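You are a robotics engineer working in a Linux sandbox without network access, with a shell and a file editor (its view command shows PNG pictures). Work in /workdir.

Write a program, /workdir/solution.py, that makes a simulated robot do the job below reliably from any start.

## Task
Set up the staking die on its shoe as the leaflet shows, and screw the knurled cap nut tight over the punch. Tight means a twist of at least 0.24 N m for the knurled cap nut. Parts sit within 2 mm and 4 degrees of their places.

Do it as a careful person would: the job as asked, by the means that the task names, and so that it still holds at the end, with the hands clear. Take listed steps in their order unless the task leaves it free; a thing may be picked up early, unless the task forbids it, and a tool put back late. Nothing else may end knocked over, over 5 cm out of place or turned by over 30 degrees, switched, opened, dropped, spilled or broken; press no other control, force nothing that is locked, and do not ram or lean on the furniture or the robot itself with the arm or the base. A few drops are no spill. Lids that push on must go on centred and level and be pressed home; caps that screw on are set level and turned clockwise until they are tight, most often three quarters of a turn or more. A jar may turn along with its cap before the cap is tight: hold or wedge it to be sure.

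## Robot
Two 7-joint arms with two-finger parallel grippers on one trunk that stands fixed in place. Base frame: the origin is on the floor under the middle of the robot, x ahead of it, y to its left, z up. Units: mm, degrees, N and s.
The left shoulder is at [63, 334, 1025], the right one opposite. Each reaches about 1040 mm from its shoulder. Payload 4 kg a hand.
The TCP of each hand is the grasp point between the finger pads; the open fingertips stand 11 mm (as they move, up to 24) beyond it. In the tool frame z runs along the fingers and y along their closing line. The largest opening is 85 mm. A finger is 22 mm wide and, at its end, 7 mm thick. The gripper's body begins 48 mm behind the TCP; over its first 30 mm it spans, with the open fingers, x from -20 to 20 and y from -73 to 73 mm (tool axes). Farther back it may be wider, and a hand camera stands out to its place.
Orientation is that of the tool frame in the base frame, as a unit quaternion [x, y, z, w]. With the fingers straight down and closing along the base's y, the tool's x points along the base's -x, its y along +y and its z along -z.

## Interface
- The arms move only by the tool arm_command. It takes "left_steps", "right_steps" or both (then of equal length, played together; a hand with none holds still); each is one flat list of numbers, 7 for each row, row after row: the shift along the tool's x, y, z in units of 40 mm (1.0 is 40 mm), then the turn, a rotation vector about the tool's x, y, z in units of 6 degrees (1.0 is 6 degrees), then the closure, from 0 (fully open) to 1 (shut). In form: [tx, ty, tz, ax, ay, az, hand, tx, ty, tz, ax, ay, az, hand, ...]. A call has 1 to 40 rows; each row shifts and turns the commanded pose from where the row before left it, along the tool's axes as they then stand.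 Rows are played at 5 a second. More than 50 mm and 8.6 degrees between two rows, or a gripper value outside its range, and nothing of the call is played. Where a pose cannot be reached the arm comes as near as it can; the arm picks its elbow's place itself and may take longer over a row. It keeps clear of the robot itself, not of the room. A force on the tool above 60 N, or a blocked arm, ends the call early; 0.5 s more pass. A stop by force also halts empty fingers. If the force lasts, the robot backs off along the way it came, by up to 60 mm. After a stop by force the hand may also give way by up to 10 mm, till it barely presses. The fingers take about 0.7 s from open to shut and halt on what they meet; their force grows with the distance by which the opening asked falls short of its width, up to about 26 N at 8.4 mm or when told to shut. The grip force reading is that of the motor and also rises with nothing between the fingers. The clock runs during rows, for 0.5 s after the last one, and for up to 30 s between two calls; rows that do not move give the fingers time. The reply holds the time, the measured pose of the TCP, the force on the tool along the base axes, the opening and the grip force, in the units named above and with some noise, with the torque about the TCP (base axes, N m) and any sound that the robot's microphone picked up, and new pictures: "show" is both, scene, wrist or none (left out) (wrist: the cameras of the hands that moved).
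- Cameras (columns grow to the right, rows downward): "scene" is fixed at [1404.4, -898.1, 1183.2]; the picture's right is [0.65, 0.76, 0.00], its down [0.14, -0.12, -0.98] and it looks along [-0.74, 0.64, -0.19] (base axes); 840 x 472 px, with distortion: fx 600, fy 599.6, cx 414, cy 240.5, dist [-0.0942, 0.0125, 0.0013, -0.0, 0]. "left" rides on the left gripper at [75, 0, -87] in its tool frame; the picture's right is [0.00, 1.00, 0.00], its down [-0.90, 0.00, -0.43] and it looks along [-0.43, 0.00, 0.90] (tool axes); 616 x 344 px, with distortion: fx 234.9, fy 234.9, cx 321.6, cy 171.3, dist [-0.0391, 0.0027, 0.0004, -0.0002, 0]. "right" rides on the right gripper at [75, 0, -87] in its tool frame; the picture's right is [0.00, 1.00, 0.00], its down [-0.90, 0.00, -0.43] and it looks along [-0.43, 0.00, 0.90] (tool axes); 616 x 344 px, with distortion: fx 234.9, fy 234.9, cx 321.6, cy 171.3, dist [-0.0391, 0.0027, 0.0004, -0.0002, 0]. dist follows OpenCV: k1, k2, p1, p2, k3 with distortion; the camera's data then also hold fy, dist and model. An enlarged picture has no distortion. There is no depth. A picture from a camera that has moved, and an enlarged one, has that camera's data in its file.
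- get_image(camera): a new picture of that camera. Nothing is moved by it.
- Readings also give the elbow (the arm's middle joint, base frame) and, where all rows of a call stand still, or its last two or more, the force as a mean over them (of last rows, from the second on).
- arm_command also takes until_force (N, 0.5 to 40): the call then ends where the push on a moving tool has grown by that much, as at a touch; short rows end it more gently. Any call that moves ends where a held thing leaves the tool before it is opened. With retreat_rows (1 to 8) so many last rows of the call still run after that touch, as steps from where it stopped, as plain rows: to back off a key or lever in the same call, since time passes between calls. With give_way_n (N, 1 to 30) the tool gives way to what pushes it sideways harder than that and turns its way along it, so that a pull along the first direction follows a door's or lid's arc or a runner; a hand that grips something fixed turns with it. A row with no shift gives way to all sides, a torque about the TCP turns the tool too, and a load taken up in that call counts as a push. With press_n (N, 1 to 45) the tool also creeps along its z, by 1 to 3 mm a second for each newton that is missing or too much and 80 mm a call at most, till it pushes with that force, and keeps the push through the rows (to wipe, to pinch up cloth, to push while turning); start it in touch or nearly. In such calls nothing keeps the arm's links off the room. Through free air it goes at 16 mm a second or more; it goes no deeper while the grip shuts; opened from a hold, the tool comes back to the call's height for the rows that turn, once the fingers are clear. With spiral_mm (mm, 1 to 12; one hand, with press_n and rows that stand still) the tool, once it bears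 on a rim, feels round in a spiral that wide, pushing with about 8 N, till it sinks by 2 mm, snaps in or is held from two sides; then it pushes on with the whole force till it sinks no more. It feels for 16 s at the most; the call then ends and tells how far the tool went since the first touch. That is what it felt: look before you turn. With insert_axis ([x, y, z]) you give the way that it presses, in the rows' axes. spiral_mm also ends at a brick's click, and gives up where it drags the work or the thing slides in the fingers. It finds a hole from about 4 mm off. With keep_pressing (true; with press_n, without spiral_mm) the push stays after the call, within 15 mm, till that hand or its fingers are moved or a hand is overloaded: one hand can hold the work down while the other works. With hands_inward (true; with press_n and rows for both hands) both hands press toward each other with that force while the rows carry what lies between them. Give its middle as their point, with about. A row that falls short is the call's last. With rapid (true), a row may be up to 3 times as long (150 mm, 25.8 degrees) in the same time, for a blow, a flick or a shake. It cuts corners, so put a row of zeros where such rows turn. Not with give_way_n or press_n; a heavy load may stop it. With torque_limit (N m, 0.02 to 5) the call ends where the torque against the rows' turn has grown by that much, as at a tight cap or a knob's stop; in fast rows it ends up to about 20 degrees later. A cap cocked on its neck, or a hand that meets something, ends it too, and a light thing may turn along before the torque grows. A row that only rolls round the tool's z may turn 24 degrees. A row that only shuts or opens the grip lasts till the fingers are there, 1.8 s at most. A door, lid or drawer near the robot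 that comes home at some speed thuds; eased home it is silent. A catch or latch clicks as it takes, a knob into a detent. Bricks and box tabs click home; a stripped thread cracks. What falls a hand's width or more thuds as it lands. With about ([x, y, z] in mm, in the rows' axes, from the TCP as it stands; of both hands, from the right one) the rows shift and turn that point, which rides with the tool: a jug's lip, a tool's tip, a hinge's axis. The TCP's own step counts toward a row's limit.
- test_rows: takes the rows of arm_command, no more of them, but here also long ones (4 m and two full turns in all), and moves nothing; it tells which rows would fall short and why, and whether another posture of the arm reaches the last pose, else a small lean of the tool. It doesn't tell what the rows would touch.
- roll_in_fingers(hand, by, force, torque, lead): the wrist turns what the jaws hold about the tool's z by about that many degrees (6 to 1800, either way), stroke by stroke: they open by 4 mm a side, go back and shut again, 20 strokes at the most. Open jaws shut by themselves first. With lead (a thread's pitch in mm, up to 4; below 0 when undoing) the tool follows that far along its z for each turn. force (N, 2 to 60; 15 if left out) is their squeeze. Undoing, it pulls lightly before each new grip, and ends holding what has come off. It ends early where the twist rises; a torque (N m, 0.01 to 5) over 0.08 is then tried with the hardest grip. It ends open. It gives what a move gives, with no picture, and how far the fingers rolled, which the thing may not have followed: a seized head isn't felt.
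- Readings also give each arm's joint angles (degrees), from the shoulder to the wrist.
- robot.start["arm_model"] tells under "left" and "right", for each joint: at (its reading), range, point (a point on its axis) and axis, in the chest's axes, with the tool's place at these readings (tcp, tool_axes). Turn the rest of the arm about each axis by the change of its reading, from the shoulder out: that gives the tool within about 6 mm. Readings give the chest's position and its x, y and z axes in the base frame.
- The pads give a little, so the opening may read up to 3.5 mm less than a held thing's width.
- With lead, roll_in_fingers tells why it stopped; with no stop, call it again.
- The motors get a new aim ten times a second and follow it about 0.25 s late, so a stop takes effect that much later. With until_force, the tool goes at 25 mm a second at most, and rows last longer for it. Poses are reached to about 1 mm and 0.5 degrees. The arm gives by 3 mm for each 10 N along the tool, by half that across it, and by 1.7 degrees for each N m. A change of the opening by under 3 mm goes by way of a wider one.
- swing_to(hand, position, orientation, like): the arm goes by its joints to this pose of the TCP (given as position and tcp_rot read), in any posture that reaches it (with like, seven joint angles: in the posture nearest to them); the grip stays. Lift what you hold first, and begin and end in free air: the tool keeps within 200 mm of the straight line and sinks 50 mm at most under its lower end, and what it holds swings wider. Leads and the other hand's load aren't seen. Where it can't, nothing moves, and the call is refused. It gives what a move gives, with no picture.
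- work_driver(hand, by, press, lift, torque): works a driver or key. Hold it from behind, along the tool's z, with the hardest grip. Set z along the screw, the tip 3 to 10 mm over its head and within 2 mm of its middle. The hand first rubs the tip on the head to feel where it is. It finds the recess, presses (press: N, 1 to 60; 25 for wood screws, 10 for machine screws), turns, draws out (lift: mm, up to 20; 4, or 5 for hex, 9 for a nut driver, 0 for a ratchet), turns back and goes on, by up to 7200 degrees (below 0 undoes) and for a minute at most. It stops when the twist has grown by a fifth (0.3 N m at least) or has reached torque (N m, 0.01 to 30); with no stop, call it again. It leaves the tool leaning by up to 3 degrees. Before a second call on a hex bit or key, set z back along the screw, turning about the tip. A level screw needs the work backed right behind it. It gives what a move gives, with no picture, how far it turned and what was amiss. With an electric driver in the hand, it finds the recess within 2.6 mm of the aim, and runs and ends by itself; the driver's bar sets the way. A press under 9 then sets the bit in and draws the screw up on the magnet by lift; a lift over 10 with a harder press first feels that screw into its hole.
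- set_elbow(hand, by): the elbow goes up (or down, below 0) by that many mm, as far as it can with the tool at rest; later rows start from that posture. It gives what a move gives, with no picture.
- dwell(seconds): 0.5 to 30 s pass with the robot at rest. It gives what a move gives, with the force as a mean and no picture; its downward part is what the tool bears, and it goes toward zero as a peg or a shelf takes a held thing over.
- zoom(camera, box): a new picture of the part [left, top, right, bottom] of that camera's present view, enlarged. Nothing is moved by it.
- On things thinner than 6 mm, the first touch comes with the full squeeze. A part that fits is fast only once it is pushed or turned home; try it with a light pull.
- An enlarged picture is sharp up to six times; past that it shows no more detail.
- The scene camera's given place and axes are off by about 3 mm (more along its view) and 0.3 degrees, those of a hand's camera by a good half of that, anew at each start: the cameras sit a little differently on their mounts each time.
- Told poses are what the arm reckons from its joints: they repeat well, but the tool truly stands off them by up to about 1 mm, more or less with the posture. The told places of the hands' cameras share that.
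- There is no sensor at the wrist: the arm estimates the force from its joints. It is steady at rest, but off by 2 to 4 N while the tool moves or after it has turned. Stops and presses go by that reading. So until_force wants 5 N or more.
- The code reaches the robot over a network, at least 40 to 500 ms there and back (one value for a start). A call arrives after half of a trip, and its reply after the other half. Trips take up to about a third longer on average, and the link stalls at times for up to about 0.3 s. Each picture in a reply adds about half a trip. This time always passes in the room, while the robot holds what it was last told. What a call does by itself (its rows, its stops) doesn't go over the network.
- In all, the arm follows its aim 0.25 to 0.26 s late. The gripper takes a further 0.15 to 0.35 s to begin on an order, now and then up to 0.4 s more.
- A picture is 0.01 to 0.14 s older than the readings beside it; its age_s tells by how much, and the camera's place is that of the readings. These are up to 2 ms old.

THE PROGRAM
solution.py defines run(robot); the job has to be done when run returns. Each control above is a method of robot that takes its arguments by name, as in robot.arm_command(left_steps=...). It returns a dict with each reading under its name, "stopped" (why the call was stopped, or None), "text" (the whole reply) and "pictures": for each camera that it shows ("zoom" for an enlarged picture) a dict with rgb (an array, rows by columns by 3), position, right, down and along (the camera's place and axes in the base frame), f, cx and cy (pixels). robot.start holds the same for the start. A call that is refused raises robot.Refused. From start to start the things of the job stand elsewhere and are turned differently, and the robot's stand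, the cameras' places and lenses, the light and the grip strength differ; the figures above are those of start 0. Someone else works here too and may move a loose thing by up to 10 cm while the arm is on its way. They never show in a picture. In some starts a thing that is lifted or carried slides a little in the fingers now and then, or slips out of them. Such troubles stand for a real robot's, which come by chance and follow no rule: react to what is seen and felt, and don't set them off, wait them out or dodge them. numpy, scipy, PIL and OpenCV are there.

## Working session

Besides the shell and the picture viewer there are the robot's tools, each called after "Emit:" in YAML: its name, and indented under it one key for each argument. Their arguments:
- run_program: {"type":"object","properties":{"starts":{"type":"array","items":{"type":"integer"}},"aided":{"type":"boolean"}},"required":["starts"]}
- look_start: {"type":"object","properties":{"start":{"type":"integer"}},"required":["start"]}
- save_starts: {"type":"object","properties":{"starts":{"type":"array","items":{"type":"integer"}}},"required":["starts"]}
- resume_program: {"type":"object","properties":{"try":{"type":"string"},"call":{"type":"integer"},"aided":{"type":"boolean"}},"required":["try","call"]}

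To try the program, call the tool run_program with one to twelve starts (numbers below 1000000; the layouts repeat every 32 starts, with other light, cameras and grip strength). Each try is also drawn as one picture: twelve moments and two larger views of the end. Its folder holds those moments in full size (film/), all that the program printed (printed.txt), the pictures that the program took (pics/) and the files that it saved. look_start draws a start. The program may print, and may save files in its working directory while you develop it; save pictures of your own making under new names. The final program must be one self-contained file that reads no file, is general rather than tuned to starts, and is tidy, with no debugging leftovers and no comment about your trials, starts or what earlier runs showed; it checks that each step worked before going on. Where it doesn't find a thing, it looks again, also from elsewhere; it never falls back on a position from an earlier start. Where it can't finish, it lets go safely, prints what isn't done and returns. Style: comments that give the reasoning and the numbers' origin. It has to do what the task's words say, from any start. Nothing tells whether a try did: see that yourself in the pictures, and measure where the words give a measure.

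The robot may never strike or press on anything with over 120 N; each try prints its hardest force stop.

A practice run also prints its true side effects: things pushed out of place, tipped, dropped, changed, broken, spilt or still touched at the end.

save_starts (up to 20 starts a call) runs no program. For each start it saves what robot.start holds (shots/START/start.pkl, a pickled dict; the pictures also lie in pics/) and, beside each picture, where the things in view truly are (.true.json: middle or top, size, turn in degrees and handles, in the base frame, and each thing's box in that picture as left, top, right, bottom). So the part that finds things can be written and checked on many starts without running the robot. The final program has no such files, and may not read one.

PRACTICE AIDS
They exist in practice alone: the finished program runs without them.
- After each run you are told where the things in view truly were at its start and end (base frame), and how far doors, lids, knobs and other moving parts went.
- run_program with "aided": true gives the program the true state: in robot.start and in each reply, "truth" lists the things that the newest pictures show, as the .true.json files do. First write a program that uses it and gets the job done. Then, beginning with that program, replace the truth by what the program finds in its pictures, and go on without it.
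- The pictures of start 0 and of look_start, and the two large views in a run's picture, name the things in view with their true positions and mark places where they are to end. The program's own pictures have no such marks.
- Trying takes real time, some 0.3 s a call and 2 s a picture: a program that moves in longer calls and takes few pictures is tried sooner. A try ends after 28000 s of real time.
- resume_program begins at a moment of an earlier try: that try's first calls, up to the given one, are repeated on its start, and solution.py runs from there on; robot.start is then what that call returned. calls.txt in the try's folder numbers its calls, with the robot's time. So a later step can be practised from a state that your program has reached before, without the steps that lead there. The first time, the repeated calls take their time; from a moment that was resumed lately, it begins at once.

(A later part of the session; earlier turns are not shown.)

```bash
cd /workdir && cat src/80_eyes.py
```

```text
# ---------------------------------------------------------------------------
# Looking
# ---------------------------------------------------------------------------

def slanted(azimuth, tilt):
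    return (turn(Z, azimuth) @ turn(Y, tilt))[..., :3, 2]


class Eyes:
    """Points the hands' cameras, and keeps the bench's things up to date."""

    def __init__(self, arms, bench):
        self.arms, self.bench = arms, bench
        self.shoe, self.settled = None, []  # and the parts that have been seen in their places on it

    def look(self, points, far, toward, arms, skip=(), avoid=(), wrist=None):
        """Bring a camera about `far` mm from the points, on the side `toward` but not on those in `avoid`."""
        middle = points.mean(0)
        farther, azimuth, tilt = grid([1, 1.3, 1.7, 2.3], np.arange(0, 360, 30), [8, 20, 32, 45]).T
        ways = slanted(azimuth, tilt)
        eyes = middle + (far * farther)[:, None] * ways
        hidden = np.zeros(len(eyes) * len(points), bool)
        for thing in self.bench.others(*skip):
            hidden |= thing.hides(np.tile(points, (len(eyes), 1)), np.repeat(eyes, len(points), 0))
        cost = angle(ways, toward) / 12 + 2.5 * farther + 5 * hidden.reshape(len(eyes), -1).mean(1)
        for way in avoid:
            cost += np.maximum(35 - angle(ways, way), 0) / 3
        tools = (shift(eyes) @ pointing(ways))[:, None] @ turn(Z, np.arange(0, 360, 30)) @ turn(X, 180) @ inverse(SIGHT)
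        tools, cost = tools.reshape(-1, 4, 4), np.repeat(cost, 12)
        hand = np.vstack([finger_balls(85, fingertip(85))[::3], BODY_BALLS])
        choices = []
        for batch in np.array_split(np.argsort(cost), 8):
            if choices and cost[batch[0]] + 1.5 > min(choice[0] for choice in choices):
                break
            batch = batch[self.bench.room(carry_balls(tools[batch], hand)) > 24]
            for arm in arms if len(batch) else []:
                postures, strain = arm.stances(tools[batch])
                total = cost[batch] + strain + np.abs(postures - arm.joints).max(1) / 70 + 1.5 * arm.parked
                if wrist is not None:
                    total += np.abs(postures[:, 6] - wrist) / 20
                choices += [(total[i], arm, tools[batch[i]], postures[i]) for i in np.flatnonzero(np.isfinite(total))]
        choices.sort(key=lambda choice: choice[0])
        for _, arm, tool, posture in choices[:12:3] + choices[12:200:25]:
            with suppress(NoWay):
                arm.other.park()
                arm.travel(tool, posture)
                if arm.width < 80:
                    arm.grip(85)
                return arm
        raise Mishap("no camera can be brought to see it")

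    def sweep(self):
        """Views of all within reach, from four places of each hand above everything on the bench."""
        views = []
        for station in range(4):
            for arm in sorted(self.arms, key=lambda arm: arm.outward * arm.pose[1, 3]):
                lens = shift([380 + 110 * station, 160 * arm.outward, 1190]) @ turn(Y, -8 - 9 * station) @ turn(X, 180)
                with suppress(Mishap):
                    arm.travel(lens @ inverse(LENS))
                views += [arm.zoom([left, 45, left + 257, 188]) for left in (70, 316)]
        for arm in self.arms:
            arm.park()
        return views

    def add(self, shape, views, near, radius, least=0.65):
        sighting = self.bench.find(shape, views, near, radius)
        if sighting.share < least * shape.usual:
            return None
        self.bench.things.append(Thing(shape, sighting.pose))
        return self.bench.things[-1]

    def survey(self, shapes):
        """Find the bench, the leaflet, the shoe and the racks, and roughly the loose parts."""
        bench, views, ceiling = self.bench, [], self.bench.level
        for _ in range(3):
            bench.level, bench.things = ceiling, []
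            views += self.sweep()
            bench.level = bench_height(views)
            ahead = np.array([600, 0, bench.level])
            leaflet = self.add(LEAFLET, views, ahead, 700)
            self.shoe = self.add(SHOE, views, ahead, 500)
            if leaflet and self.shoe:
                break
        if not self.shoe:
            raise Stuck("the shoe is nowhere to be seen")
        bench.level = self.shoe.pose[2, 3]
        if leaflet:  # on its side the bench meets a wall, 440 mm from the shoe
            back = self.shoe.pose[:3, 1] * np.sign(self.shoe.pose[:3, 1] @ (leaflet.centre - self.shoe.centre))
            bench.walls = [(back, self.shoe.centre @ back + 435)]
        self.calibrate(views)
        for shape in (PEG_RACK, RIB_RACK):  # they flank the shoe, a hand's width from its ends
            for _ in range(3):
                if self.add(shape, views, self.shoe.centre, 220):
                    break
                views += self.sweep()
        for shape in sorted(shapes, key=lambda shape: shape.round):
            self.add(shape, views, self.shoe.centre, 420, least=0.5)
        bench.chart(views)

    def calibrate(self, views):
        """Find how the cameras sit: the shoe must show in one place however the hands turn round it."""
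        corners, close = carry(self.shoe.pose, SHOE.corners), []
        for arm in self.arms:
            home = heading(arm.kinematics.shoulder - self.shoe.centre)
            for aside, tilt, wrist in ((80, 42, -120), (0, 42, 0), (-80, 42, 120)):
                with suppress(Mishap):
                    self.look(corners, 260, slanted(home + aside, tilt), [arm], [self.shoe], wrist=wrist)
                    close.append(arm.picture(carry(self.shoe.pose, SHOE.rims[::20, :3]), 5))
        far = [view for view in views if view.frames(self.shoe.centre, 0)]
        sighting = fit(SHOE, self.shoe.pose, close + far, self.bench.others(self.shoe), 5, 0.5,
                       leeway=LEVEL, mounts=[arm.mount for arm in self.arms])
        self.shoe.pose, self.bench.level = sighting.pose, sighting.pose[2, 3]

    def drift(self, view, part):
        """How the die, as far as it is built, shows moved in a view; a part on it shows moved by as much."""
        if np.linalg.norm((part.centre - self.shoe.centre)[:2]) > 80:
            return np.eye(4)
        built, back = [self.shoe, *self.settled], inverse(self.shoe.pose)
        sweeps = [sweep.moved((back @ thing.pose)[:3, 3]) for thing in built for sweep in thing.shape.sweeps]
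        view.strengths *= ~view.explained(part, 2.5)  # or its edges would pass for the die's
        sighting = fit(Shape("die", *sweeps, usual=0.5, **dict.fromkeys(TINTS, 1)), self.shoe.pose, [view],
                       self.bench.others(*built), 3, 0.1, (0.15, 0.15, 0.4, 3, 3, 3), size_known=0.05)
        moved = np.linalg.norm(SHOE.centre(sighting.pose) - self.shoe.centre)
        return sighting.pose @ back if sighting.merit > 120 and moved < 5 else np.eye(4)

    def inspect(self, part, strictness=1.0):
        """Look closely at a part from two sides and put its pose right; False if it isn't there."""
        shape, centre, close, wide = part.shape, part.centre, [], []
        nearest = min((arm.kinematics.shoulder - centre for arm in self.arms), key=np.linalg.norm)
        lying = shape.round and abs(part.pose[2, 2]) < 0.7  # then look at both of its ends
        across = heading(part.pose[:3, 2]) if lying else heading(nearest) + RANDOM.uniform(70, 110)
        for azimuth in (across, across + 180):
            arm = self.look(carry(part.pose, shape.balls[::6, :3]), 210, slanted(azimuth, 28), self.arms, [part],
                            [view.eye - centre for view in close])
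            close.append(arm.picture(carry(part.pose, shape.corners), 12))
            wide.append(arm.picture(centre[None], 110))
            close[-1].told = inverse(self.drift(wide[-1], part)) @ close[-1].told
        sighting = self.bench.find(shape, close, centre, 12 + shape.size.max() / 4, [part], part.pose)
        # Long straight edges abound on the bench, so a plate has to show more than a round part.
        least = 100 * strictness if shape.round else len(shape.rims) * shape.step / 3
        found = sighting.share > 0.36 * strictness and sighting.merit > least
        if found:
            above = shape.lowest(sighting.pose) - self.bench.level
            part.pose = shift(-above * (above < 3) * Z) @ sighting.pose  # all but on the bench is on it
        else:
            self.bench.lose(part)
        self.bench.chart(wide)
        return found

    def check_load(self, arm):
        """See how the part sits in the fingers: it can have slid along the pads and turned about the closing line."""
        part, shape = arm.load, arm.load.shape
        view = arm.picture(carry(arm.pose @ arm.held, shape.corners), 10)
        pinch = arm.pose @ shift((fingertip(arm.span) - 5) * Z)

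        def slid(by):
            return pinch @ shift(by * [1, 0, 1]) @ turn(Y, by[:, 1]) @ inverse(pinch) @ part.pose

        guesses = RANDOM.normal(0, [4, 12, 4], (8, 500, 3)) * np.linspace(0.3, 1.4, 8)[:, None, None]
        for blur in (2, 1.2, 0.7, 0.5):
            scores = likeness(shape, slid(guesses.reshape(-1, 3)), [view], blur)
            best = guesses[np.arange(8), scores.reshape(8, -1).argmax(1)]
            guesses = RANDOM.normal(best[:, None], [blur, 2 * blur, blur], (8, 100, 3))
        sighting = max((fit(shape, T, [view], self.bench.others(part), 1.2, 0.1, (0.5, 20, 0.5, 10, 1, 10),
                            arm.pose[:3, :3], size_known=0.05) for T in (part.pose, *slid(best))),
                       key=lambda s: s.merit)
        if sighting.share > 0.75 * shape.usual:
            part.pose, arm.held = sighting.pose, inverse(arm.pose) @ sighting.pose

    def views_round(self, centre):
        """Two views of the bench round a point."""
        patch, views = np.append(centre[:2], self.bench.level + 15) + grid([-70, 0, 70], [-70, 0, 70], [0]), []
        for azimuth in RANDOM.uniform(0, 360) + np.array([0, 180]):
            arm = self.look(patch, 340, slanted(azimuth, 22), self.arms, avoid=[view.eye - centre for view in views])
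            views.append(arm.picture(patch, 50))
        return views

    def candidates(self, shape, place):
        """Where a part may be: where it was, in its place if it fell there, near by, or anywhere on the bench."""
        bench = self.bench
        if shape not in bench.lost_at:
            yield from [thing for thing in bench.others(*self.settled) if thing.shape is shape][-1:]
        if shape in bench.lost_at:
            centre = bench.lost_at[shape]
            if np.linalg.norm((centre - shape.centre(place))[:2]) < 20:
                bench.things.append(Thing(shape, place))
                yield bench.things[-1]
            yield self.add(shape, self.views_round(centre), centre, 260, least=0.5)
        yield self.add(shape, self.sweep(), self.shoe.centre, 520, least=0.45)
        for centre in carry(self.shoe.pose, grid([0, -200, 200], [-100, 100], [0])):
            yield self.add(shape, self.views_round(centre), centre, 260, least=0.5)

    def locate(self, shape, place):
        """A part of this shape that is not among the settled ones, freshly and closely seen."""
        for strictness in (1, 1, 0.7):
            for part in self.candidates(shape, place):
                if part and self.inspect(part, strictness):
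                    self.bench.lost_at.pop(shape, None)
                    return part
        raise Stuck(f"the {shape.name} is nowhere to be seen")
```

```bash
cd /workdir && cat src/90_job.py src/70_grasps.py
```

```text
# ---------------------------------------------------------------------------
# The job
# ---------------------------------------------------------------------------

# The leaflet's steps. place: in the shoe's frame. rise: from how high the part goes straight down, which is 8 mm
# more than it slides in. early: the pads are wider than the punch's head, so it slides its last mm by itself.
Step = namedtuple("Step", "shape place rise early", defaults=[0])
STEPS = [Step(BUSH, (0, 0, 8.5), 20), Step(NEST, (0, 0, 20), 20),
         Step(COLLAR, (62, 0, 20), 80), Step(COLLAR, (-62, 0, 20), 80), Step(PLATE, (0, 0, 60), 40),
         Step(PUNCH, (0, 0, 36), 52, early=8), Step(NUT, (0, 0, NUT_START), 24)]
PULL = 20  # N, the most that a part is pulled with; several times the weight of any


def misfit(shape, T, place):
    """Shift (mm, in base axes) and turn (degrees) by which a pose is off a place."""
    goal = nearest_twin(shape, place, T)
    return shape.centre(T) - shape.centre(goal), np.linalg.norm(turn_vector(goal, T))


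def nearest_twin(shape, place, T):
    """The pose that fits like `place` and is turned the least from T."""
    places = twins(shape, place)
    best = places[np.einsum("nij,ij->n", places[:, :3, :3], T[:3, :3]).argmax()]
    return pose((pointing(best[:3, 2], T[:3, 2]) @ T)[:3, :3], best[:3, 3]) if shape.round else best


class Job:
    def __init__(self, robot):
        # Until the bench has been seen, the hands keep above the height of the shoulders.
        self.bench = Bench(robot.start["chest position"][2] - 15)
        self.arms = [Arm(robot, side, self.bench) for side in ("left", "right")]
        self.arms[0].other, self.arms[1].other = self.arms[::-1]
        self.eyes = Eyes(self.arms, self.bench)
        self.settled = self.eyes.settled

    def install(self, step):
        """Move a part till the pictures show it in its place."""
        shape, place = step.shape, self.eyes.shoe.pose @ shift(step.place)
        for tried in range(16):
            try:
                part = self.eyes.locate(shape, place)
                off, tilt = misfit(shape, part.pose, place)
                sunk = np.clip(off[2], NUT_HOME - NUT_START, 0) * Z * (shape is NUT)
                if np.linalg.norm(off - sunk) < 2.2 and tilt < (6 if shape.round else 2):
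                    self.settled.append(part)
                    part.pose = shift(sunk) @ place
                    return
                # As the tries wear on, the fingers make do with less room.
                start = Site(self.arms, part, part.pose, margin=np.interp(tried, [1, 5], [1, -1.5]))
                move, station = self.plan(start, Site(self.arms, part, shift(step.early * Z) @ place, step.rise))
                self.pick(part, move)
                if station:
                    self.put(move.arm, station.pose, LIFT)
                else:
                    self.put(move.arm, place, step.rise + step.early, step.early)
            except Mishap as mishap:
                print(f"{shape.name}: {mishap}; looking again")
                self.free_hands()
        raise Stuck(f"the {shape.name} would not go into its place")

    def plan(self, start, goal):
        """A grasp, and the station on the bench at which to change grasps if none serves all the way to the goal."""
        part, move = start.part, best_move(start, goal)
        best, plan = move.cost, (move, None)
        for tried, lie in enumerate(self.stations(part)):
            if best < 6 + tried / 2:
                break
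            station = Site(self.arms, part, lie)
            move = best_move(start, station, best)
            if move.arm:
                # A part that lies upside down takes a further stop; the more upright this one, the better.
                further = 15 - 5 * lie[2, 2]
                cost = move.cost + min(best_move(station, goal, further).cost, further) + 1
                if cost < best:
                    best, plan = cost, (move, station)
        if np.isinf(best):
            self.nudge(part)
            raise Mishap("it was hemmed in and has been pushed aside")
        return plan

    def nudge(self, part):
        """Push a part out into the open with the shut fingers, by its side or by a hole in it."""
        bench, shape, size, hand = self.bench, part.shape, part.shape.size.max(), hand_balls(0)
        along = heading(self.eyes.shoe.pose[:3, 0])  # the lanes between the shoe and the racks run square to it
        azimuth, yaw, far, *spot = grid(np.arange(0, 360, 30), np.arange(0, 360, 90), [50, 100],
                                        -np.arange(0, size / 2 + 25, 4), [0, -size / 5, size / 5], [4.5, 10, 15.5]).T
        ahead = shift([*part.centre[:2], shape.lowest(part.pose) + fingertip(0)]) @ turn(Z, azimuth + along)
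        tools, ways = ahead @ shift(np.transpose(spot)) @ turn(Z, yaw) @ turn(X, 180), far[:, None] * ahead[:, :3, 0]
        fingers = carry_balls(inverse(part.pose) @ shift([0 * ways, 10 * unit(ways)]) @ tools, hand[:PAD_BALLS])
        before, soon = (shape.distance(fingers[..., :3]) - fingers[..., 3]).min(-1)
        good = (before > 1) & (soon < -2)
        for by in (*np.linspace(0, ways, 6), 20 * Z, 45 * Z):
            good[good] = bench.room(carry_balls((shift(by) @ tools)[good], hand), [part]) > 1
        if not good.any():
            raise Mishap("the fingers find no room to take or push it")
        tools, ways = tools[good], ways[good]
        track = np.hstack([carry(shift(share * ways) @ part.pose, shape.balls[:, :3]) for share in (0.3, 0.7, 1)])
        crowding = np.exp(-bench.read(bench.clearing(part), track) / 12).mean(1)
        brink = np.exp(-bench.read(bench.inland, part.centre + ways) / 30)
        cost = RANDOM.normal(50 * crowding + 20 * brink + np.abs(spot[1][good]) / 8)  # a second push may go another way
        postures, strains = zip(*[arm.stances(tools, backed_off(tools), shift(ways) @ tools) for arm in self.arms])
        hand, best = divmod((cost + strains).argmin(), len(cost))
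        arm = self.arms[hand]
        arm.other.park()
        arm.travel(backed_off(tools[best]), postures[hand][best])
        arm.grip(0)
        if arm.creep(tools[best]) < 2.5:
            arm.creep(shift(ways[best]) @ tools[best])
            arm.line(shift(-2 * unit(ways[best])) @ arm.pose)
        arm.line(backed_off(arm.pose), 10)

    def stations(self, part):
        """Poses in which to lay a part down on bare bench, with room round it and within easy reach."""
        bench, shape = self.bench, part.shape
        clearing = bench.clearing(part)
        points, room = as_balls(bench.cells, bench.level), clearing.ravel()
        far = np.min([np.linalg.norm(bench.cells - arm.kinematics.shoulder[:2], axis=1) for arm in self.arms], 0)
        worth = np.minimum(room, 45 + shape.size.max() / 3) + np.minimum(bench.inland.ravel(), 120) / 6
        worth -= np.maximum(far - 560, 0) / 6
        worth[room < shape.size[1] / 2 + 20] = -np.inf
        for _ in range(3):
            spot = points[worth.argmax()]
            if np.isinf(worth.max()):
                return
            for rest in sorted(np.unique(shape.rests, axis=0), key=lambda rest: -rest[2, 2]):
                if abs(rest[2, 1]) < 0.5:  # from its long edge, no grasp turns a plate flat
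                    for yaw in np.arange(0, 360 if abs(rest[2, 2]) < 0.5 else 1 if shape.round else 180, 45):
                        T = turn(Z, 3 * yaw) @ rest
                        T = shift(spot - [*shape.centre(T)[:2], shape.lowest(T)]) @ T
                        if bench.read(clearing, carry(T, shape.balls[:, :3])).min() > 6:
                            yield T
            worth[np.linalg.norm(points - spot, axis=1) < 120] = -np.inf

    def opening(self, part, tool, width):
        """The opening that shares out the room between a part and what is next to it; in doubt, the wider one."""
        def worth(gap):
            fingers = carry_balls(between(backed_off(tool), tool, 12), finger_balls(width + 2 * gap, fingertip(width)))
            return min(gap, self.bench.room(fingers, [part]).min() + LEAST_GAP - 1) + gap / 10
        return width + 2 * max((1.5, 2.5, LEAST_GAP, 4.5, 6, 8), key=worth)

    def pick(self, part, move):
        arm, shape, width = move.arm, part.shape, move.width
        before = backed_off(move.tool)
        self.bench.tried.append(move.tool)
        arm.other.park()
        arm.travel(before, move.posture)
        arm.grip(self.opening(part, move.tool, width))
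        # It may have been moved meanwhile.
        view = arm.picture(carry(part.pose, shape.corners), 8)
        sighting = fit(shape, part.pose, [view], self.bench.others(part), leeway=(0.3, 0.3, 0.3, 3, 3, 0.2))
        moved = shape.centre(sighting.pose) - part.centre
        if sighting.share < 0.45 * shape.usual or np.linalg.norm(moved) > 4:
            raise Mishap("it is not where it was")
        tool, part.pose = shift(moved) @ move.tool, shift(moved) @ part.pose
        opened = arm.width
        if arm.creep(tool) > 3 or not arm.pinch(width):
            arm.grip(opened)
            arm.line(before)
            raise Mishap("the fingers did not get hold of it")
        arm.take(part, width)
        lifts = shift(np.outer(np.arange(LIFT, 100, 10), Z))  # further if it is still on a pillar or in a hole
        free = self.bench.room(carry_balls(lifts @ part.pose, shape.balls), [part]) > 7
        if arm.creep(lifts[free.argmax()] @ tool, 5, PULL) > 10:
            self.let_go(arm)
            raise Mishap("it does not come free")

    def bring_over(self, arm, target, rise, early):
        """Carry the held part to above a target pose, turned so that the hand has room to go down."""
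        grip = Grips(inverse(arm.held)[None], [arm.span], [0])
        for short in early + np.array([0, 2, 5]):
            site = Site([arm], arm.load, shift(short * Z) @ target, rise - short, grip)
            site.work_out(np.array([0]))
            costs = site.costs[0, 0] + np.abs(site.postures[0, 0] - arm.joints).max(1) / 250
            for twin in np.argsort(costs)[:min(np.isfinite(costs).sum(), 4)]:
                with suppress(NoWay):
                    return arm.travel(shift(site.rise * Z) @ site.tools[0, twin], site.postures[0, 0, twin])
        raise Mishap("it can't be put there as it is held")

    def put(self, arm, target, rise, early=0):
        """Lower the held part on to a target pose, as far as the hand has room, and let go."""
        part, shape = arm.load, arm.load.shape
        self.bring_over(arm, target, rise, early)
        for tried in range(5):
            above, end = self.line_up(arm, target, rise, early)
            aside = shift(0.8 * np.sqrt(tried) * slanted(137.5 * tried, 90))  # each new try a little to another side
            arm.line(aside @ above, 10)
            # If it stops short, it is lifted for another try; if it is wedged, it is let go to settle by itself.
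            if arm.creep(aside @ end) < 5.5 or arm.creep(aside @ above, 5, PULL) > 5:
                self.let_go(arm)
                part.pose = nearest_twin(shape, target, part.pose)
                return
        raise Mishap("it does not slide into its place")

    def line_up(self, arm, target, rise, early):
        """Bring the held part over the target as the hand's camera sees both; gives the tool's way down."""
        part, shape = arm.load, arm.load.shape
        for _ in range(4):
            self.eyes.check_load(arm)
            drift = self.eyes.drift(arm.picture(carry(self.eyes.shoe.pose, SHOE.corners), 0), part)
            tool = drift @ nearest_twin(shape, target, part.pose) @ inverse(arm.held)
            above, ends = shift(rise * Z) @ tool, shift(np.outer(np.arange(-1.5, early + 4), Z)) @ tool
            hand = np.vstack([hand_balls(arm.span), hand_balls(arm.span, LEAST_GAP)])
            ends = ends[self.bench.room(carry_balls(ends, hand), [part]) > -1]
            if not len(ends) or not arm.can_reach(above):
                raise Mishap("it has slid too far in the fingers")
            if np.abs(carry(above @ arm.held, shape.corners) - carry(part.pose, shape.corners)).max() < 4:
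                break
            arm.line(above, 10)
        return above, ends[0]

    def let_go(self, arm):
        part, arm.load = arm.load, None
        arm.grip(self.opening(part, arm.pose, arm.span))
        arm.line(backed_off(arm.pose), 15)

    def free_hands(self):
        """Open a hand that lost its part; lay down a held one, in a proper lie if it can be, else as it is held."""
        for arm in self.arms:
            lies = list(self.stations(arm.load)) if arm.load else []
            for lie in lies[::len(lies) // 3 + 1]:
                way = arm.load.shape.centre(lie) - arm.load.centre
                lies.append(shift([*way[:2], self.bench.level - arm.load.shape.lowest(arm.load.pose)]) @ arm.load.pose)
            for lie in lies:
                with suppress(Mishap):
                    if arm.load:
                        self.put(arm, lie, LIFT)
            with suppress(Mishap):
                if arm.load:  # as a last resort, on whatever is under it
                    arm.creep(shift((self.bench.level - arm.pose[2, 3]) * Z) @ arm.pose)
                    self.let_go(arm)
            with suppress(Mishap):
                if arm.closure == 1 and not arm.load:
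                    arm.grip(arm.width + 2 * LEAST_GAP)

    def tighten(self, step):
        """Screw the nut down till it is both tight and home; gives the twist."""
        for _ in range(4):
            twist = 0.0
            try:
                twist = Wrench(self.arms, self.eyes.shoe, self.settled[-1]).screw_on()
            except Mishap as mishap:
                print(f"{NUT.name}: {mishap}; looking again")
                self.free_hands()
            self.settled.pop()
            self.install(step)
            if (inverse(self.eyes.shoe.pose) @ self.settled[-1].pose)[2, 3] > NUT_HOME + 2:
                with suppress(Mishap):  # it jammed or did not take: let it find the thread's start anew
                    Wrench(self.arms, self.eyes.shoe, self.settled[-1]).screw_off()
            elif twist >= TIGHT:
                return twist
        raise Stuck("the cap nut would not tighten")


def run(robot):
    job = Job(robot)
    try:
        job.eyes.survey([step.shape for step in STEPS])
        for step in STEPS:
            job.install(step)
        twist = job.tighten(STEPS[-1])
        print(f"Done: the die is set up, and the cap nut is home and stands a twist of {twist:.2f} N m.")
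    except (Stuck, Mishap) as trouble:
        missing = [step.shape.name for step in STEPS[len(job.settled):]]
        print(f"Stopped, as {trouble}. Not done: {', '.join(missing + ['tightening the cap nut'])}.")
        job.free_hands()
    for arm in job.arms:
        with suppress(Mishap):
            arm.park()
# ---------------------------------------------------------------------------
# Choosing grasps
# ---------------------------------------------------------------------------

# For each way to hold a shape: the tool's pose in the shape's frame, the width between the pads, and a cost.
Grips = namedtuple("Grips", "poses widths costs")


def pinches(shape, width, frame, half, cost=0.0, leans=np.arange(-180, 180, 7.5)):
    """All ways to pinch a shape by one pair of faces; they cost more as the pads cover less.

    `frame` lies midway between the faces with its y along the closing line,
    and `half` is half their size along its x and z.
    """
    tip = fingertip(width)
    lean, depth, aside = grid(leans, [1, 2.5, 4, 6, 9, 12], [0, -6, 6] if shape.round else [0]).T
    tools = turn(Y, lean + 180) @ shift(np.outer(aside, X) + np.outer(depth - tip, Z))
    face = carry(inverse(tools), grid(np.linspace(-1, 1, 9) * half[0], [0], np.linspace(-1, 1, 9) * half[1]))
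    covered = ((np.abs(face[..., 0]) < 11.5) & (face[..., 2] < tip)).mean(1)
    hand = carry_balls(frame @ tools, np.vstack([hand_balls(width)[PAD_BALLS:], hand_balls(width, 2)[:PAD_BALLS]]))
    good = (covered > 0.5) & ((shape.distance(hand[..., :3], holes=False) - hand[..., 3]).min(1) > 1)
    costs = cost + 8 * (1 - covered) ** 2 + depth / 100 + np.abs(aside) / 8
    return Grips((frame @ tools)[good], np.full(good.sum(), width), costs[good])


def by_the_ends(shape, cost):
    return pinches(shape, shape.size[2], shift(shape.middle) @ turn(X, 90), (5, 5), cost, leans=[0])


# At a lean near 35 degrees the punch's head would hide its point from the hand's camera.
PUNCH_LEANS = np.r_[-180:20:7.5, 52.5:180:7.5]
# Off its middle, a plate's weight turns it in the fingers; hence the costs.
GRIPS = {shape: Grips(*map(np.concatenate, zip(*ways))) for shape, ways in {
    BUSH: [pinches(BUSH, 28, shift([0, 0, 17.5]), (5, 5.5)), by_the_ends(BUSH, 2)],
    NEST: [pinches(NEST, 56, shift([x, 0, 5]), (11, 5), abs(x) / 10) for x in (0, -15, 15, -30, 30)]
    + [pinches(NEST, 10, shift([0, 21, 5]) @ turn(X, -90), (11, 6), 3)],
    COLLAR: [pinches(COLLAR, 28, shift([0, 0, z]), (5, 10)) for z in (28, 20)] + [by_the_ends(COLLAR, 2)],
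    PLATE: [pinches(PLATE, 52, shift([x, 0, 7]), (11, 7), abs(x) / 10) for x in (0, -20, 20, -35, 35, -50, 50)]
    + [pinches(PLATE, 14, shift([x, 16, 7]) @ turn(X, -90), (11, 9), 4) for x in (-32, 32)]
    + [pinches(PLATE, 23.6, shift([0, 0, 21]) @ turn(Z, yaw), (5, 7), 4) for yaw in (0, 90)],
    PUNCH: [pinches(PUNCH, 18, shift([0, 0, 57]), (4, 5), 0, PUNCH_LEANS),
            pinches(PUNCH, 10, shift([0, 0, 37]), (4, 10), 1, PUNCH_LEANS), by_the_ends(PUNCH, 5)],
    NUT: [pinches(NUT, NUT_WIDTH, shift([0, 0, 15]), (6, 8)), by_the_ends(NUT, 2)],
}.items()}
LEAST_GAP = 3.5  # between an open finger and the part
LIFT = 30  # how far a part is lifted before it is carried, and lowered on to the bench


def twins(shape, T):
    """The poses in which the shape looks and fits as in T; for a round one, the first has its y level."""
    if not shape.round:
        return T @ turn(Z, [0, 180])
    turned = T @ turn(Z, heading(T[2, :3]) + np.arange(0, 360, 15))
    return np.concatenate([turned, turned @ shift(2 * shape.middle) @ turn(X, 180)]) if shape is COLLAR else turned


def backed_off(tools):
    """Where the hand stands before it reaches in and after it has let go."""
    return tools @ shift([0, 0, -45])


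class Site:
    """A pose at which a part is picked up or put down, and what that costs by (arm, grip, twin).

    The costs start as lower bounds, and are worked out for the promising grips
    only. `margin` is how far the open hand has to stay from everything else.
    """

    def __init__(self, arms, part, T, rise=LIFT, grips=None, margin=1.0):
        self.arms, self.bench, self.part, self.pose, self.rise = arms, arms[0].bench, part, T, rise
        self.grips, self.margin = grips or GRIPS[part.shape], margin
        self.tools = twins(part.shape, T) @ self.grips.poses[:, None]
        widths, which = np.unique(self.grips.widths, return_inverse=True)
        self.hands = np.array([hand_balls(width, LEAST_GAP) for width in widths])[which]
        lowest = (self.hands @ np.swapaxes(as_balls(self.tools[..., 2, :3], -1), 1, 2)).min(1) + self.tools[..., 2, 3]
        lean = angle(self.tools[..., :3, 2], -Z)
        # A punch that is put into its hole by a level hand shows its point and the hole to the camera.
        liked = 70 if part.shape is PUNCH and rise > LIFT else 0
        bound = np.where((lowest > self.bench.level + 1) & (lean < 93), ((lean - liked) / 45) ** 2, np.inf)
        for tried in self.bench.tried:
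            gaps = np.linalg.norm((self.tools - tried)[..., :3, :], axis=-2)
            unlike = gaps[..., 3] / 15 + 3 * gaps[..., 2] + 3 * np.abs(self.tools[..., :3, 1] @ tried[:3, 0])
            bound += 8 * np.exp(-unlike ** 2)
        self.costs = np.stack([bound] * len(arms))
        self.postures = np.zeros((*self.costs.shape, 7))
        self.known = np.zeros(len(bound), bool)

    def work_out(self, chosen):
        """The hand must be clear and within reach there, back along its fingers, and on its way up."""
        chosen = chosen[~self.known[chosen]]
        self.known[chosen] = True
        index, twin = np.nonzero(np.isfinite(self.costs[0, chosen]))
        grip = chosen[index]
        tools, room = self.tools[grip, twin], np.full(len(grip), np.inf)
        for up, back in ((0, 0), (0, 12), (0, 28), (0, 45), (0.15, 0), (0.4, 0), (0.7, 0), (1, 0)):
            good = room > self.margin
            moved = shift(up * self.rise * Z) @ tools[good] @ shift(-back * Z)
            hands = carry_balls(moved, self.hands[grip[good]])
            room[good] = np.minimum(room[good], self.bench.room(hands, [self.part]))
        good = room > self.margin
        cramped = 2.5 / np.maximum(room, 1) ** 1.5 + 10 * np.maximum(1 - room, 0)
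        self.costs[:, grip, twin] += np.where(good, cramped, np.inf)
        grip, twin, tools = grip[good], twin[good], tools[good]
        for i, arm in enumerate(self.arms if len(tools) else []):
            self.postures[i, grip, twin], strain = arm.stances(tools, backed_off(tools), shift(self.rise * Z) @ tools)
            self.costs[i, grip, twin] += strain


Move = namedtuple("Move", "cost arm width tool posture", defaults=[None] * 4)


def best_move(pick, put, limit=np.inf):
    """The cheapest grasp that serves at both sites, if it costs less than the limit."""
    while True:
        totals = pick.grips.costs + pick.costs.min(2) + put.costs.min(2)
        order = np.argsort(totals.min(0))[:np.sum(totals.min(0) < limit)]
        if not len(order):
            return Move(np.inf)
        unknown = ~(pick.known & put.known)[order]
        if not unknown[0]:
            break
        batch = order[unknown][:30]
        pick.work_out(batch)
        put.work_out(batch[np.isfinite(pick.costs[:, batch]).any((0, 2))])
    grip = order[0]
    arm = totals[:, grip].argmin()
    way = np.abs(pick.postures[arm, grip, :, None] - put.postures[arm, grip]).max(2)
    twin = (pick.costs[arm, grip, :, None] + put.costs[arm, grip] + way / 250).min(1).argmin()
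    return Move(totals[arm, grip], pick.arms[arm], pick.grips.widths[grip], pick.tools[grip, twin],
                pick.postures[arm, grip, twin])
```

```bash
cd /workdir && cat src/20_shapes.py src/21_dims.py; cat exp/rerec.py exp/q.py
```

```text
# ---------------------------------------------------------------------------
# Shapes. One model of each thing serves to find it in pictures and to keep
# the hand clear of it.
# ---------------------------------------------------------------------------

TINTS = ("dark", "grey", "bleached", "green", "red", "orange", "brass", "other")
GREEN = TINTS.index("green")
# Directions about 20 degrees apart, spread over the sphere by the golden angle.
ASPECTS = (turn(Z, 137.5 * np.arange(120)) @ turn(Y, np.degrees(np.arccos(np.linspace(1, -1, 120)))))[:, :3, 2]


class Sweep:
    """A profile of (radius, z) pairs, z rising, swept round a vertical axis or round a core rectangle."""

    def __init__(self, *profile, at=(0, 0), core=(0, 0), hole=False):
        self.r, self.z = np.array(profile, float).T
        self.at, self.core, self.hole = np.array(at, float), np.array(core, float), hole

    def moved(self, by):
        return Sweep(*zip(self.r, self.z + by[2]), at=self.at + by[:2], core=self.core, hole=self.hole)

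    def distance(self, p):
        """Distance from the surface, below zero inside."""
        out = np.abs(p[..., :2] - self.at) - self.core
        aside = np.hypot(np.maximum(out[..., 0], 0), np.maximum(out[..., 1], 0))
        aside += np.minimum(np.maximum(out[..., 0], out[..., 1]), 0) - np.interp(p[..., 2], self.z, self.r)
        beyond = np.maximum(self.z[0] - p[..., 2], p[..., 2] - self.z[-1]) - 0.5 * self.hole  # holes cut through
        return np.hypot(np.maximum(aside, 0), np.maximum(beyond, 0)) + np.minimum(np.maximum(aside, beyond), 0)

    def rim(self, r, z, step):
        """Points and tangents of the loop at (r, z): four arcs and four straight sides."""
        a, b = self.core
        ends = np.cumsum([0] + [np.pi * r / 2, 2 * a, np.pi * r / 2, 2 * b] * 2)
        count = max(12, int(ends[-1] / step))
        run = (np.arange(count) + 0.5) * ends[-1] / count
        way = np.interp(run, ends, np.pi / 2 * np.array([0, 1, 1, 2, 2, 3, 3, 4, 4]))
        x = np.interp(run, ends, [a, a, -a, -a, -a, -a, a, a, a]) + r * np.cos(way) + self.at[0]
        y = np.interp(run, ends, [b, b, b, b, -b, -b, -b, -b, b]) + r * np.sin(way) + self.at[1]
        return np.column_stack([x, y, 0 * x + z, -np.sin(way), np.cos(way), 0 * x])

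    def outline(self, eye, step):
        """Points and tangents where the line of sight grazes the round walls."""
        lines = [np.zeros((0, 6))]
        to = eye[:2] - self.at
        for r0, r1, z0, z1 in zip(self.r, self.r[1:], self.z, self.z[1:]):
            if self.hole or self.core.any() or z1 - z0 < 2:
                continue
            graze = (r0 + (r1 - r0) * (eye[2] - z0) / (z1 - z0)) / (np.hypot(*to) + 1e-9)
            for side in (-1, 1) if abs(graze) < 1 else ():
                way = np.arctan2(to[1], to[0]) + side * np.arccos(graze)
                out = np.array([np.cos(way), np.sin(way), 0])
                count = max(1, round((z1 - z0) / step))
                along = out * (r1 - r0) + Z * (z1 - z0)
                points = [*self.at, z0] + out * r0 + np.outer((np.arange(count) + 0.5) / count, along)
                lines.append(np.hstack([points, np.tile(unit(along), (count, 1))]))
        return np.vstack(lines)


class Shape:
    """A rigid thing made of sweeps; its z axis is up when it sits in the die.

    `usual` is the share of its edges that pictures usually show, `rests` are
    the turns in which it can lie, and the tints tell how well each class of
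    colour speaks for it. Tipped up, it mirrors the bench's green by its `gloss`.
    """

    def __init__(self, name, *sweeps, usual, rests=(np.eye(4),), gloss=0.0, **tints):
        self.name, self.sweeps, self.usual, self.rests = name, sweeps, usual, np.array(rests)
        self.tints, self.gloss = np.array([tints.get(tint, 0) for tint in TINTS], np.float32), gloss
        self.loose = len(rests) > 1
        self.low = np.min([[*(s.at - s.core - s.r.max()), s.z[0]] for s in sweeps], 0)
        self.high = np.max([[*(s.at + s.core + s.r.max()), s.z[-1]] for s in sweeps], 0)
        self.size, self.middle = self.high - self.low, (self.low + self.high) / 2
        self.corners = grid(*zip(self.low, self.high))
        self.round = not sweeps[0].core.any()
        self.step = np.clip(self.size.max() / 80, 0.8, 4)
        self.rims = np.vstack([s.rim(r, z, self.step) for s in sweeps for r, z in zip(s.r, s.z)])
        self.sketches = np.full((len(ASPECTS), 64, 6), np.nan, np.float32)

    @cached_property
    def filling(self):
        """Points well inside: from any side they show in the shape's own colour."""
        points = RANDOM.uniform(self.low, self.high, (3000, 3))
        return points[self.distance(points) < -min(1.5, self.size.min() / 4)][:20]

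    @cached_property
    def balls(self):
        return as_balls(self.rims[::len(self.rims) // 80, :3])

    def suits(self, tints, T):
        """How well these classes of colour (..., n) speak for the shape in each pose."""
        return self.tints[tints] + self.gloss * (tints == GREEN) * (1 - np.abs(T[..., 2, 2:3]))

    def centre(self, T):
        return carry(T, self.middle[None])[..., 0, :]

    def lowest(self, T):
        return (T[..., 2, :3] @ self.rims[::3, :3].T).min(-1) + T[..., 2, 3]

    def distance(self, p, holes=True):
        d = np.min([s.distance(p) for s in self.sweeps if not s.hole], 0)
        return np.max([d] + [-s.distance(p) for s in self.sweeps if s.hole and holes], 0)

    def hides(self, points, eye):
        """Which points this shape covers from the eye (all in its own frame)."""
        way = unit(eye - points) + 1e-9
        a, b = (self.low - points) / way, (self.high - points) / way
        run, leave = np.maximum(np.minimum(a, b).max(1), 0) + 0.4, np.maximum(a, b).min(1)
        hidden = np.zeros(len(points), bool)
        for stride in np.geomspace(0.4, 12, 24):
            going = np.flatnonzero(~hidden & (run < leave))
            if not len(going):
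                break
            d = self.distance(points[going] + run[going, None] * way[going])
            hidden[going] = d < -0.05
            run[going] += np.maximum(d, stride)
        return hidden

    def edges(self, eye):
        """Points and tangents of the edges that show from the eye."""
        edges = np.vstack([self.rims] + [s.outline(eye, self.step) for s in self.sweeps])
        return edges[~self.hides(edges[:, :3], eye)]

    def sketch(self, toward):
        """A few of the edges that show from each direction, worked out once for the nearest aspect."""
        aspect = (toward @ ASPECTS.T).argmax(1)
        for i in np.unique(aspect[np.isnan(self.sketches[aspect, 0, 0])]):
            edges = self.edges(self.middle + 400 * ASPECTS[i])
            self.sketches[i] = edges[np.linspace(0, len(edges) - 1, self.sketches.shape[1]).astype(int)]
        return self.sketches[aspect]


class Thing:
    """A shape, and where it was seen last."""

    def __init__(self, shape, T):
        self.shape, self.pose = shape, T

    @property
    def centre(self):
        return self.shape.centre(self.pose)

    def hides(self, points, eye):
        back = inverse(self.pose)
        return self.shape.hides(carry(back, points), carry(back, np.atleast_2d(eye)))

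    def room(self, balls):
        """How far each ball (x, y, z, radius) is from it; beyond 25 mm only roughly."""
        local = carry(inverse(self.pose), balls[:, :3])
        gap = (np.abs(local - self.shape.middle) - self.shape.size / 2).max(1)
        near = gap - balls[:, 3] < 25
        gap[near] = self.shape.distance(local[near], holes=False)
        return gap - balls[:, 3]


def rod(r, z0, z1, **where):
    return Sweep((r, z0), (r, z1), **where)


def slab(length, width, z0, z1, corner=0.5, **where):
    return rod(corner, z0, z1, core=(length / 2 - corner, width / 2 - corner), **where)


def screws(x, y, z):
    return [rod(3.3, z, z + 0.8, at=at) for at in grid([-x, x], [-y, y])]


ROUND_RESTS = turn(Y, [0, 90, 180])
FLAT_RESTS = [*turn(X, [0, 0, 0, 180, 180, 90, -90]), *turn(Y, [90, -90])]

# Sizes as measured in enlarged pictures from several sides, good to about 0.1 mm.
SHOE = Shape("shoe", Sweep((1.5, 0.8), (1.5, 19), (0.5, 20), core=(83.5, 48.5)), *screws(76, 41, 20),
             Sweep((10, 8.2), (10, 18.5), (11.5, 20), hole=True),
             *[Sweep((8, 20), (8, 89), (6, 92), at=(62 * s, 0)) for s in (-1, 1)],
             *[Sweep((3, 20), (3, 28), (2, 29), at=(31 * s, 15 * s)) for s in (-1, 1)],
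             usual=0.5, dark=1, grey=1, bleached=1)
BUSH = Shape("brass anvil bush", Sweep((8.7, 0), (9.7, 1), (9.7, 11.5), (14, 11.5), (14, 22.5), (13, 23.5)),
             rod(2, 21.5, 23.5, hole=True),
             usual=0.35, rests=ROUND_RESTS, brass=1, bleached=0.7, grey=0.5, orange=0.3, dark=0.2, green=0.2)
NEST = Shape("orange nest plate", slab(86, 56, 0.4, 9.7, 5.3), rod(14.4, 0.4, 9.7, hole=True),
             *[rod(3.2, 0.4, 9.7, at=(31 * s, 15 * s), hole=True) for s in (-1, 1)],
             *[slab(15.5, 11.5, 9.7, 15.6, at=(32 * s, -18 * s)) for s in (-1, 1)],
             usual=0.65, rests=FLAT_RESTS, orange=1, red=0.6, brass=0.5)
COLLAR = Shape("red stop collar", Sweep((13.2, 0), (14, 0.8), (14, 39.2), (13.2, 40)),
               Sweep((9.45, 0), (8.25, 1.2), (8.25, 38.8), (9.45, 40), hole=True),
               usual=0.4, rests=ROUND_RESTS[:2], red=1, orange=0.4, dark=0.3)
PLATE = Shape("punch plate", slab(159.4, 51.5, 0.6, 13.7, 8), rod(11.8, 13.7, 28),
              Sweep((5.1, 0.6), (5.1, 26.5), (6.5, 28), hole=True),
              *[rod(8.3, 0.6, 13.7, at=(62 * s, 0), hole=True) for s in (-1, 1)],
              usual=0.65, rests=FLAT_RESTS, gloss=0.9, grey=1, bleached=1, dark=0.6, green=0.1)
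PUNCH = Shape("black staking punch",
              Sweep((1.5, 0), (2.5, 2), (2.5, 8), (5, 13), (5, 52), (9, 52), (9, 62), (8, 63)),
              usual=0.4, rests=turn(Y, [84, 84, 84, 180]), dark=1, grey=0.8, bleached=0.3)
NUT = Shape("knurled cap nut", Sweep((17.5, 0), (17.5, 23.5), (16, 25)), rod(12, 0, 21, hole=True),
            usual=0.4, rests=ROUND_RESTS, grey=1, bleached=1, dark=0.7, green=0.2)
NUT_WIDTH = 35.6  # over its knurl
PEG_RACK = Shape("rack with pegs", slab(76, 310, 0.6, 13.6, 6), *screws(30.5, 147.5, 13.6),
                 rod(10, 0.6, 13.6, at=(0, -120), hole=True), rod(7, 13.6, 24, at=(0, -60)), rod(7, 13.6, 24),
                 rod(11, 13.6, 22, at=(0, 60)), rod(11, 13.6, 55.6, at=(0, 120)),
                 rod(5.2, 13.6, 55.6, at=(0, 120), hole=True),
                 usual=0.65, dark=1, grey=1, bleached=1)
RIB_RACK = Shape("rack with ribs", slab(90, 310, 0, 6, 6), *screws(37.5, 147.5, 6),
                 *[slab(49.5, 8, 6, 14, at=(0, y)) for y in (-128, -72, 15, 95)],
                 usual=0.5, dark=1, grey=1, bleached=1)
# The leaflet's board and the frames printed on it.
LEAFLET = Shape("leaflet", slab(420, 300, -2, 0), Sweep((0.5, 0), core=(201, 130), at=(0, -11)),
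                Sweep((0.5, 0), core=(201, 43), at=(0, -11)), Sweep((0.5, 0), core=(100, 86), at=(0, 32)),
                usual=0.6, rests=turn(X, [62]), dark=1, grey=1, bleached=1, orange=0.7, brass=0.7)


exec(open('/workdir/exp/rp.py').read())
from types import SimpleNamespace as NS
def mk(v):
    C=v['camera']; return View(dict(rgb=cv2.imdecode(v['png'],1),f=v['f'],cx=v['centre'][0],cy=v['centre'][1],right=C[:3,0],down=C[:3,1],along=C[:3,2],position=C[:3,3]),Mount(),v['covers'])
F=[];_fit=fit
def fit(*a,**k): F.append(_fit(*a,**k)); return F[-1]
for r in pickle.load(open('/workdir/runs/%s/rec.pkl'%sys.argv[1],'rb')):
    if sys.argv[2] not in r['shape']: continue
    sh=SH[r['shape']]; b=Bench(r['level']); part=Thing(sh,r['before']); b.things=[Thing(SH[n],p) for n,p in r['others']]+[part]; V=[mk(v) for v in r['views']]; F.clear()
    if r['kind']=='inspect': s=b.find(sh,V,part.centre,12+sh.size.max()/4,[part],part.pose)
    else:
        Eyes([],b).check_load(NS(load=part,pose=r['tool'],held=inverse(r['tool'])@part.pose,span=r['span'],picture=lambda *a:V[0])); s=max(F,key=lambda s:s.merit)
    print(r['n'],r['kind'],'%.2f/%.0f'%s[1:],sh.centre(s.pose).round(1),angle(s.pose[:3,2],Z).round(1),r['truth'])
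_resume('/workdir/runs/048_start483/snap235.gz')
```

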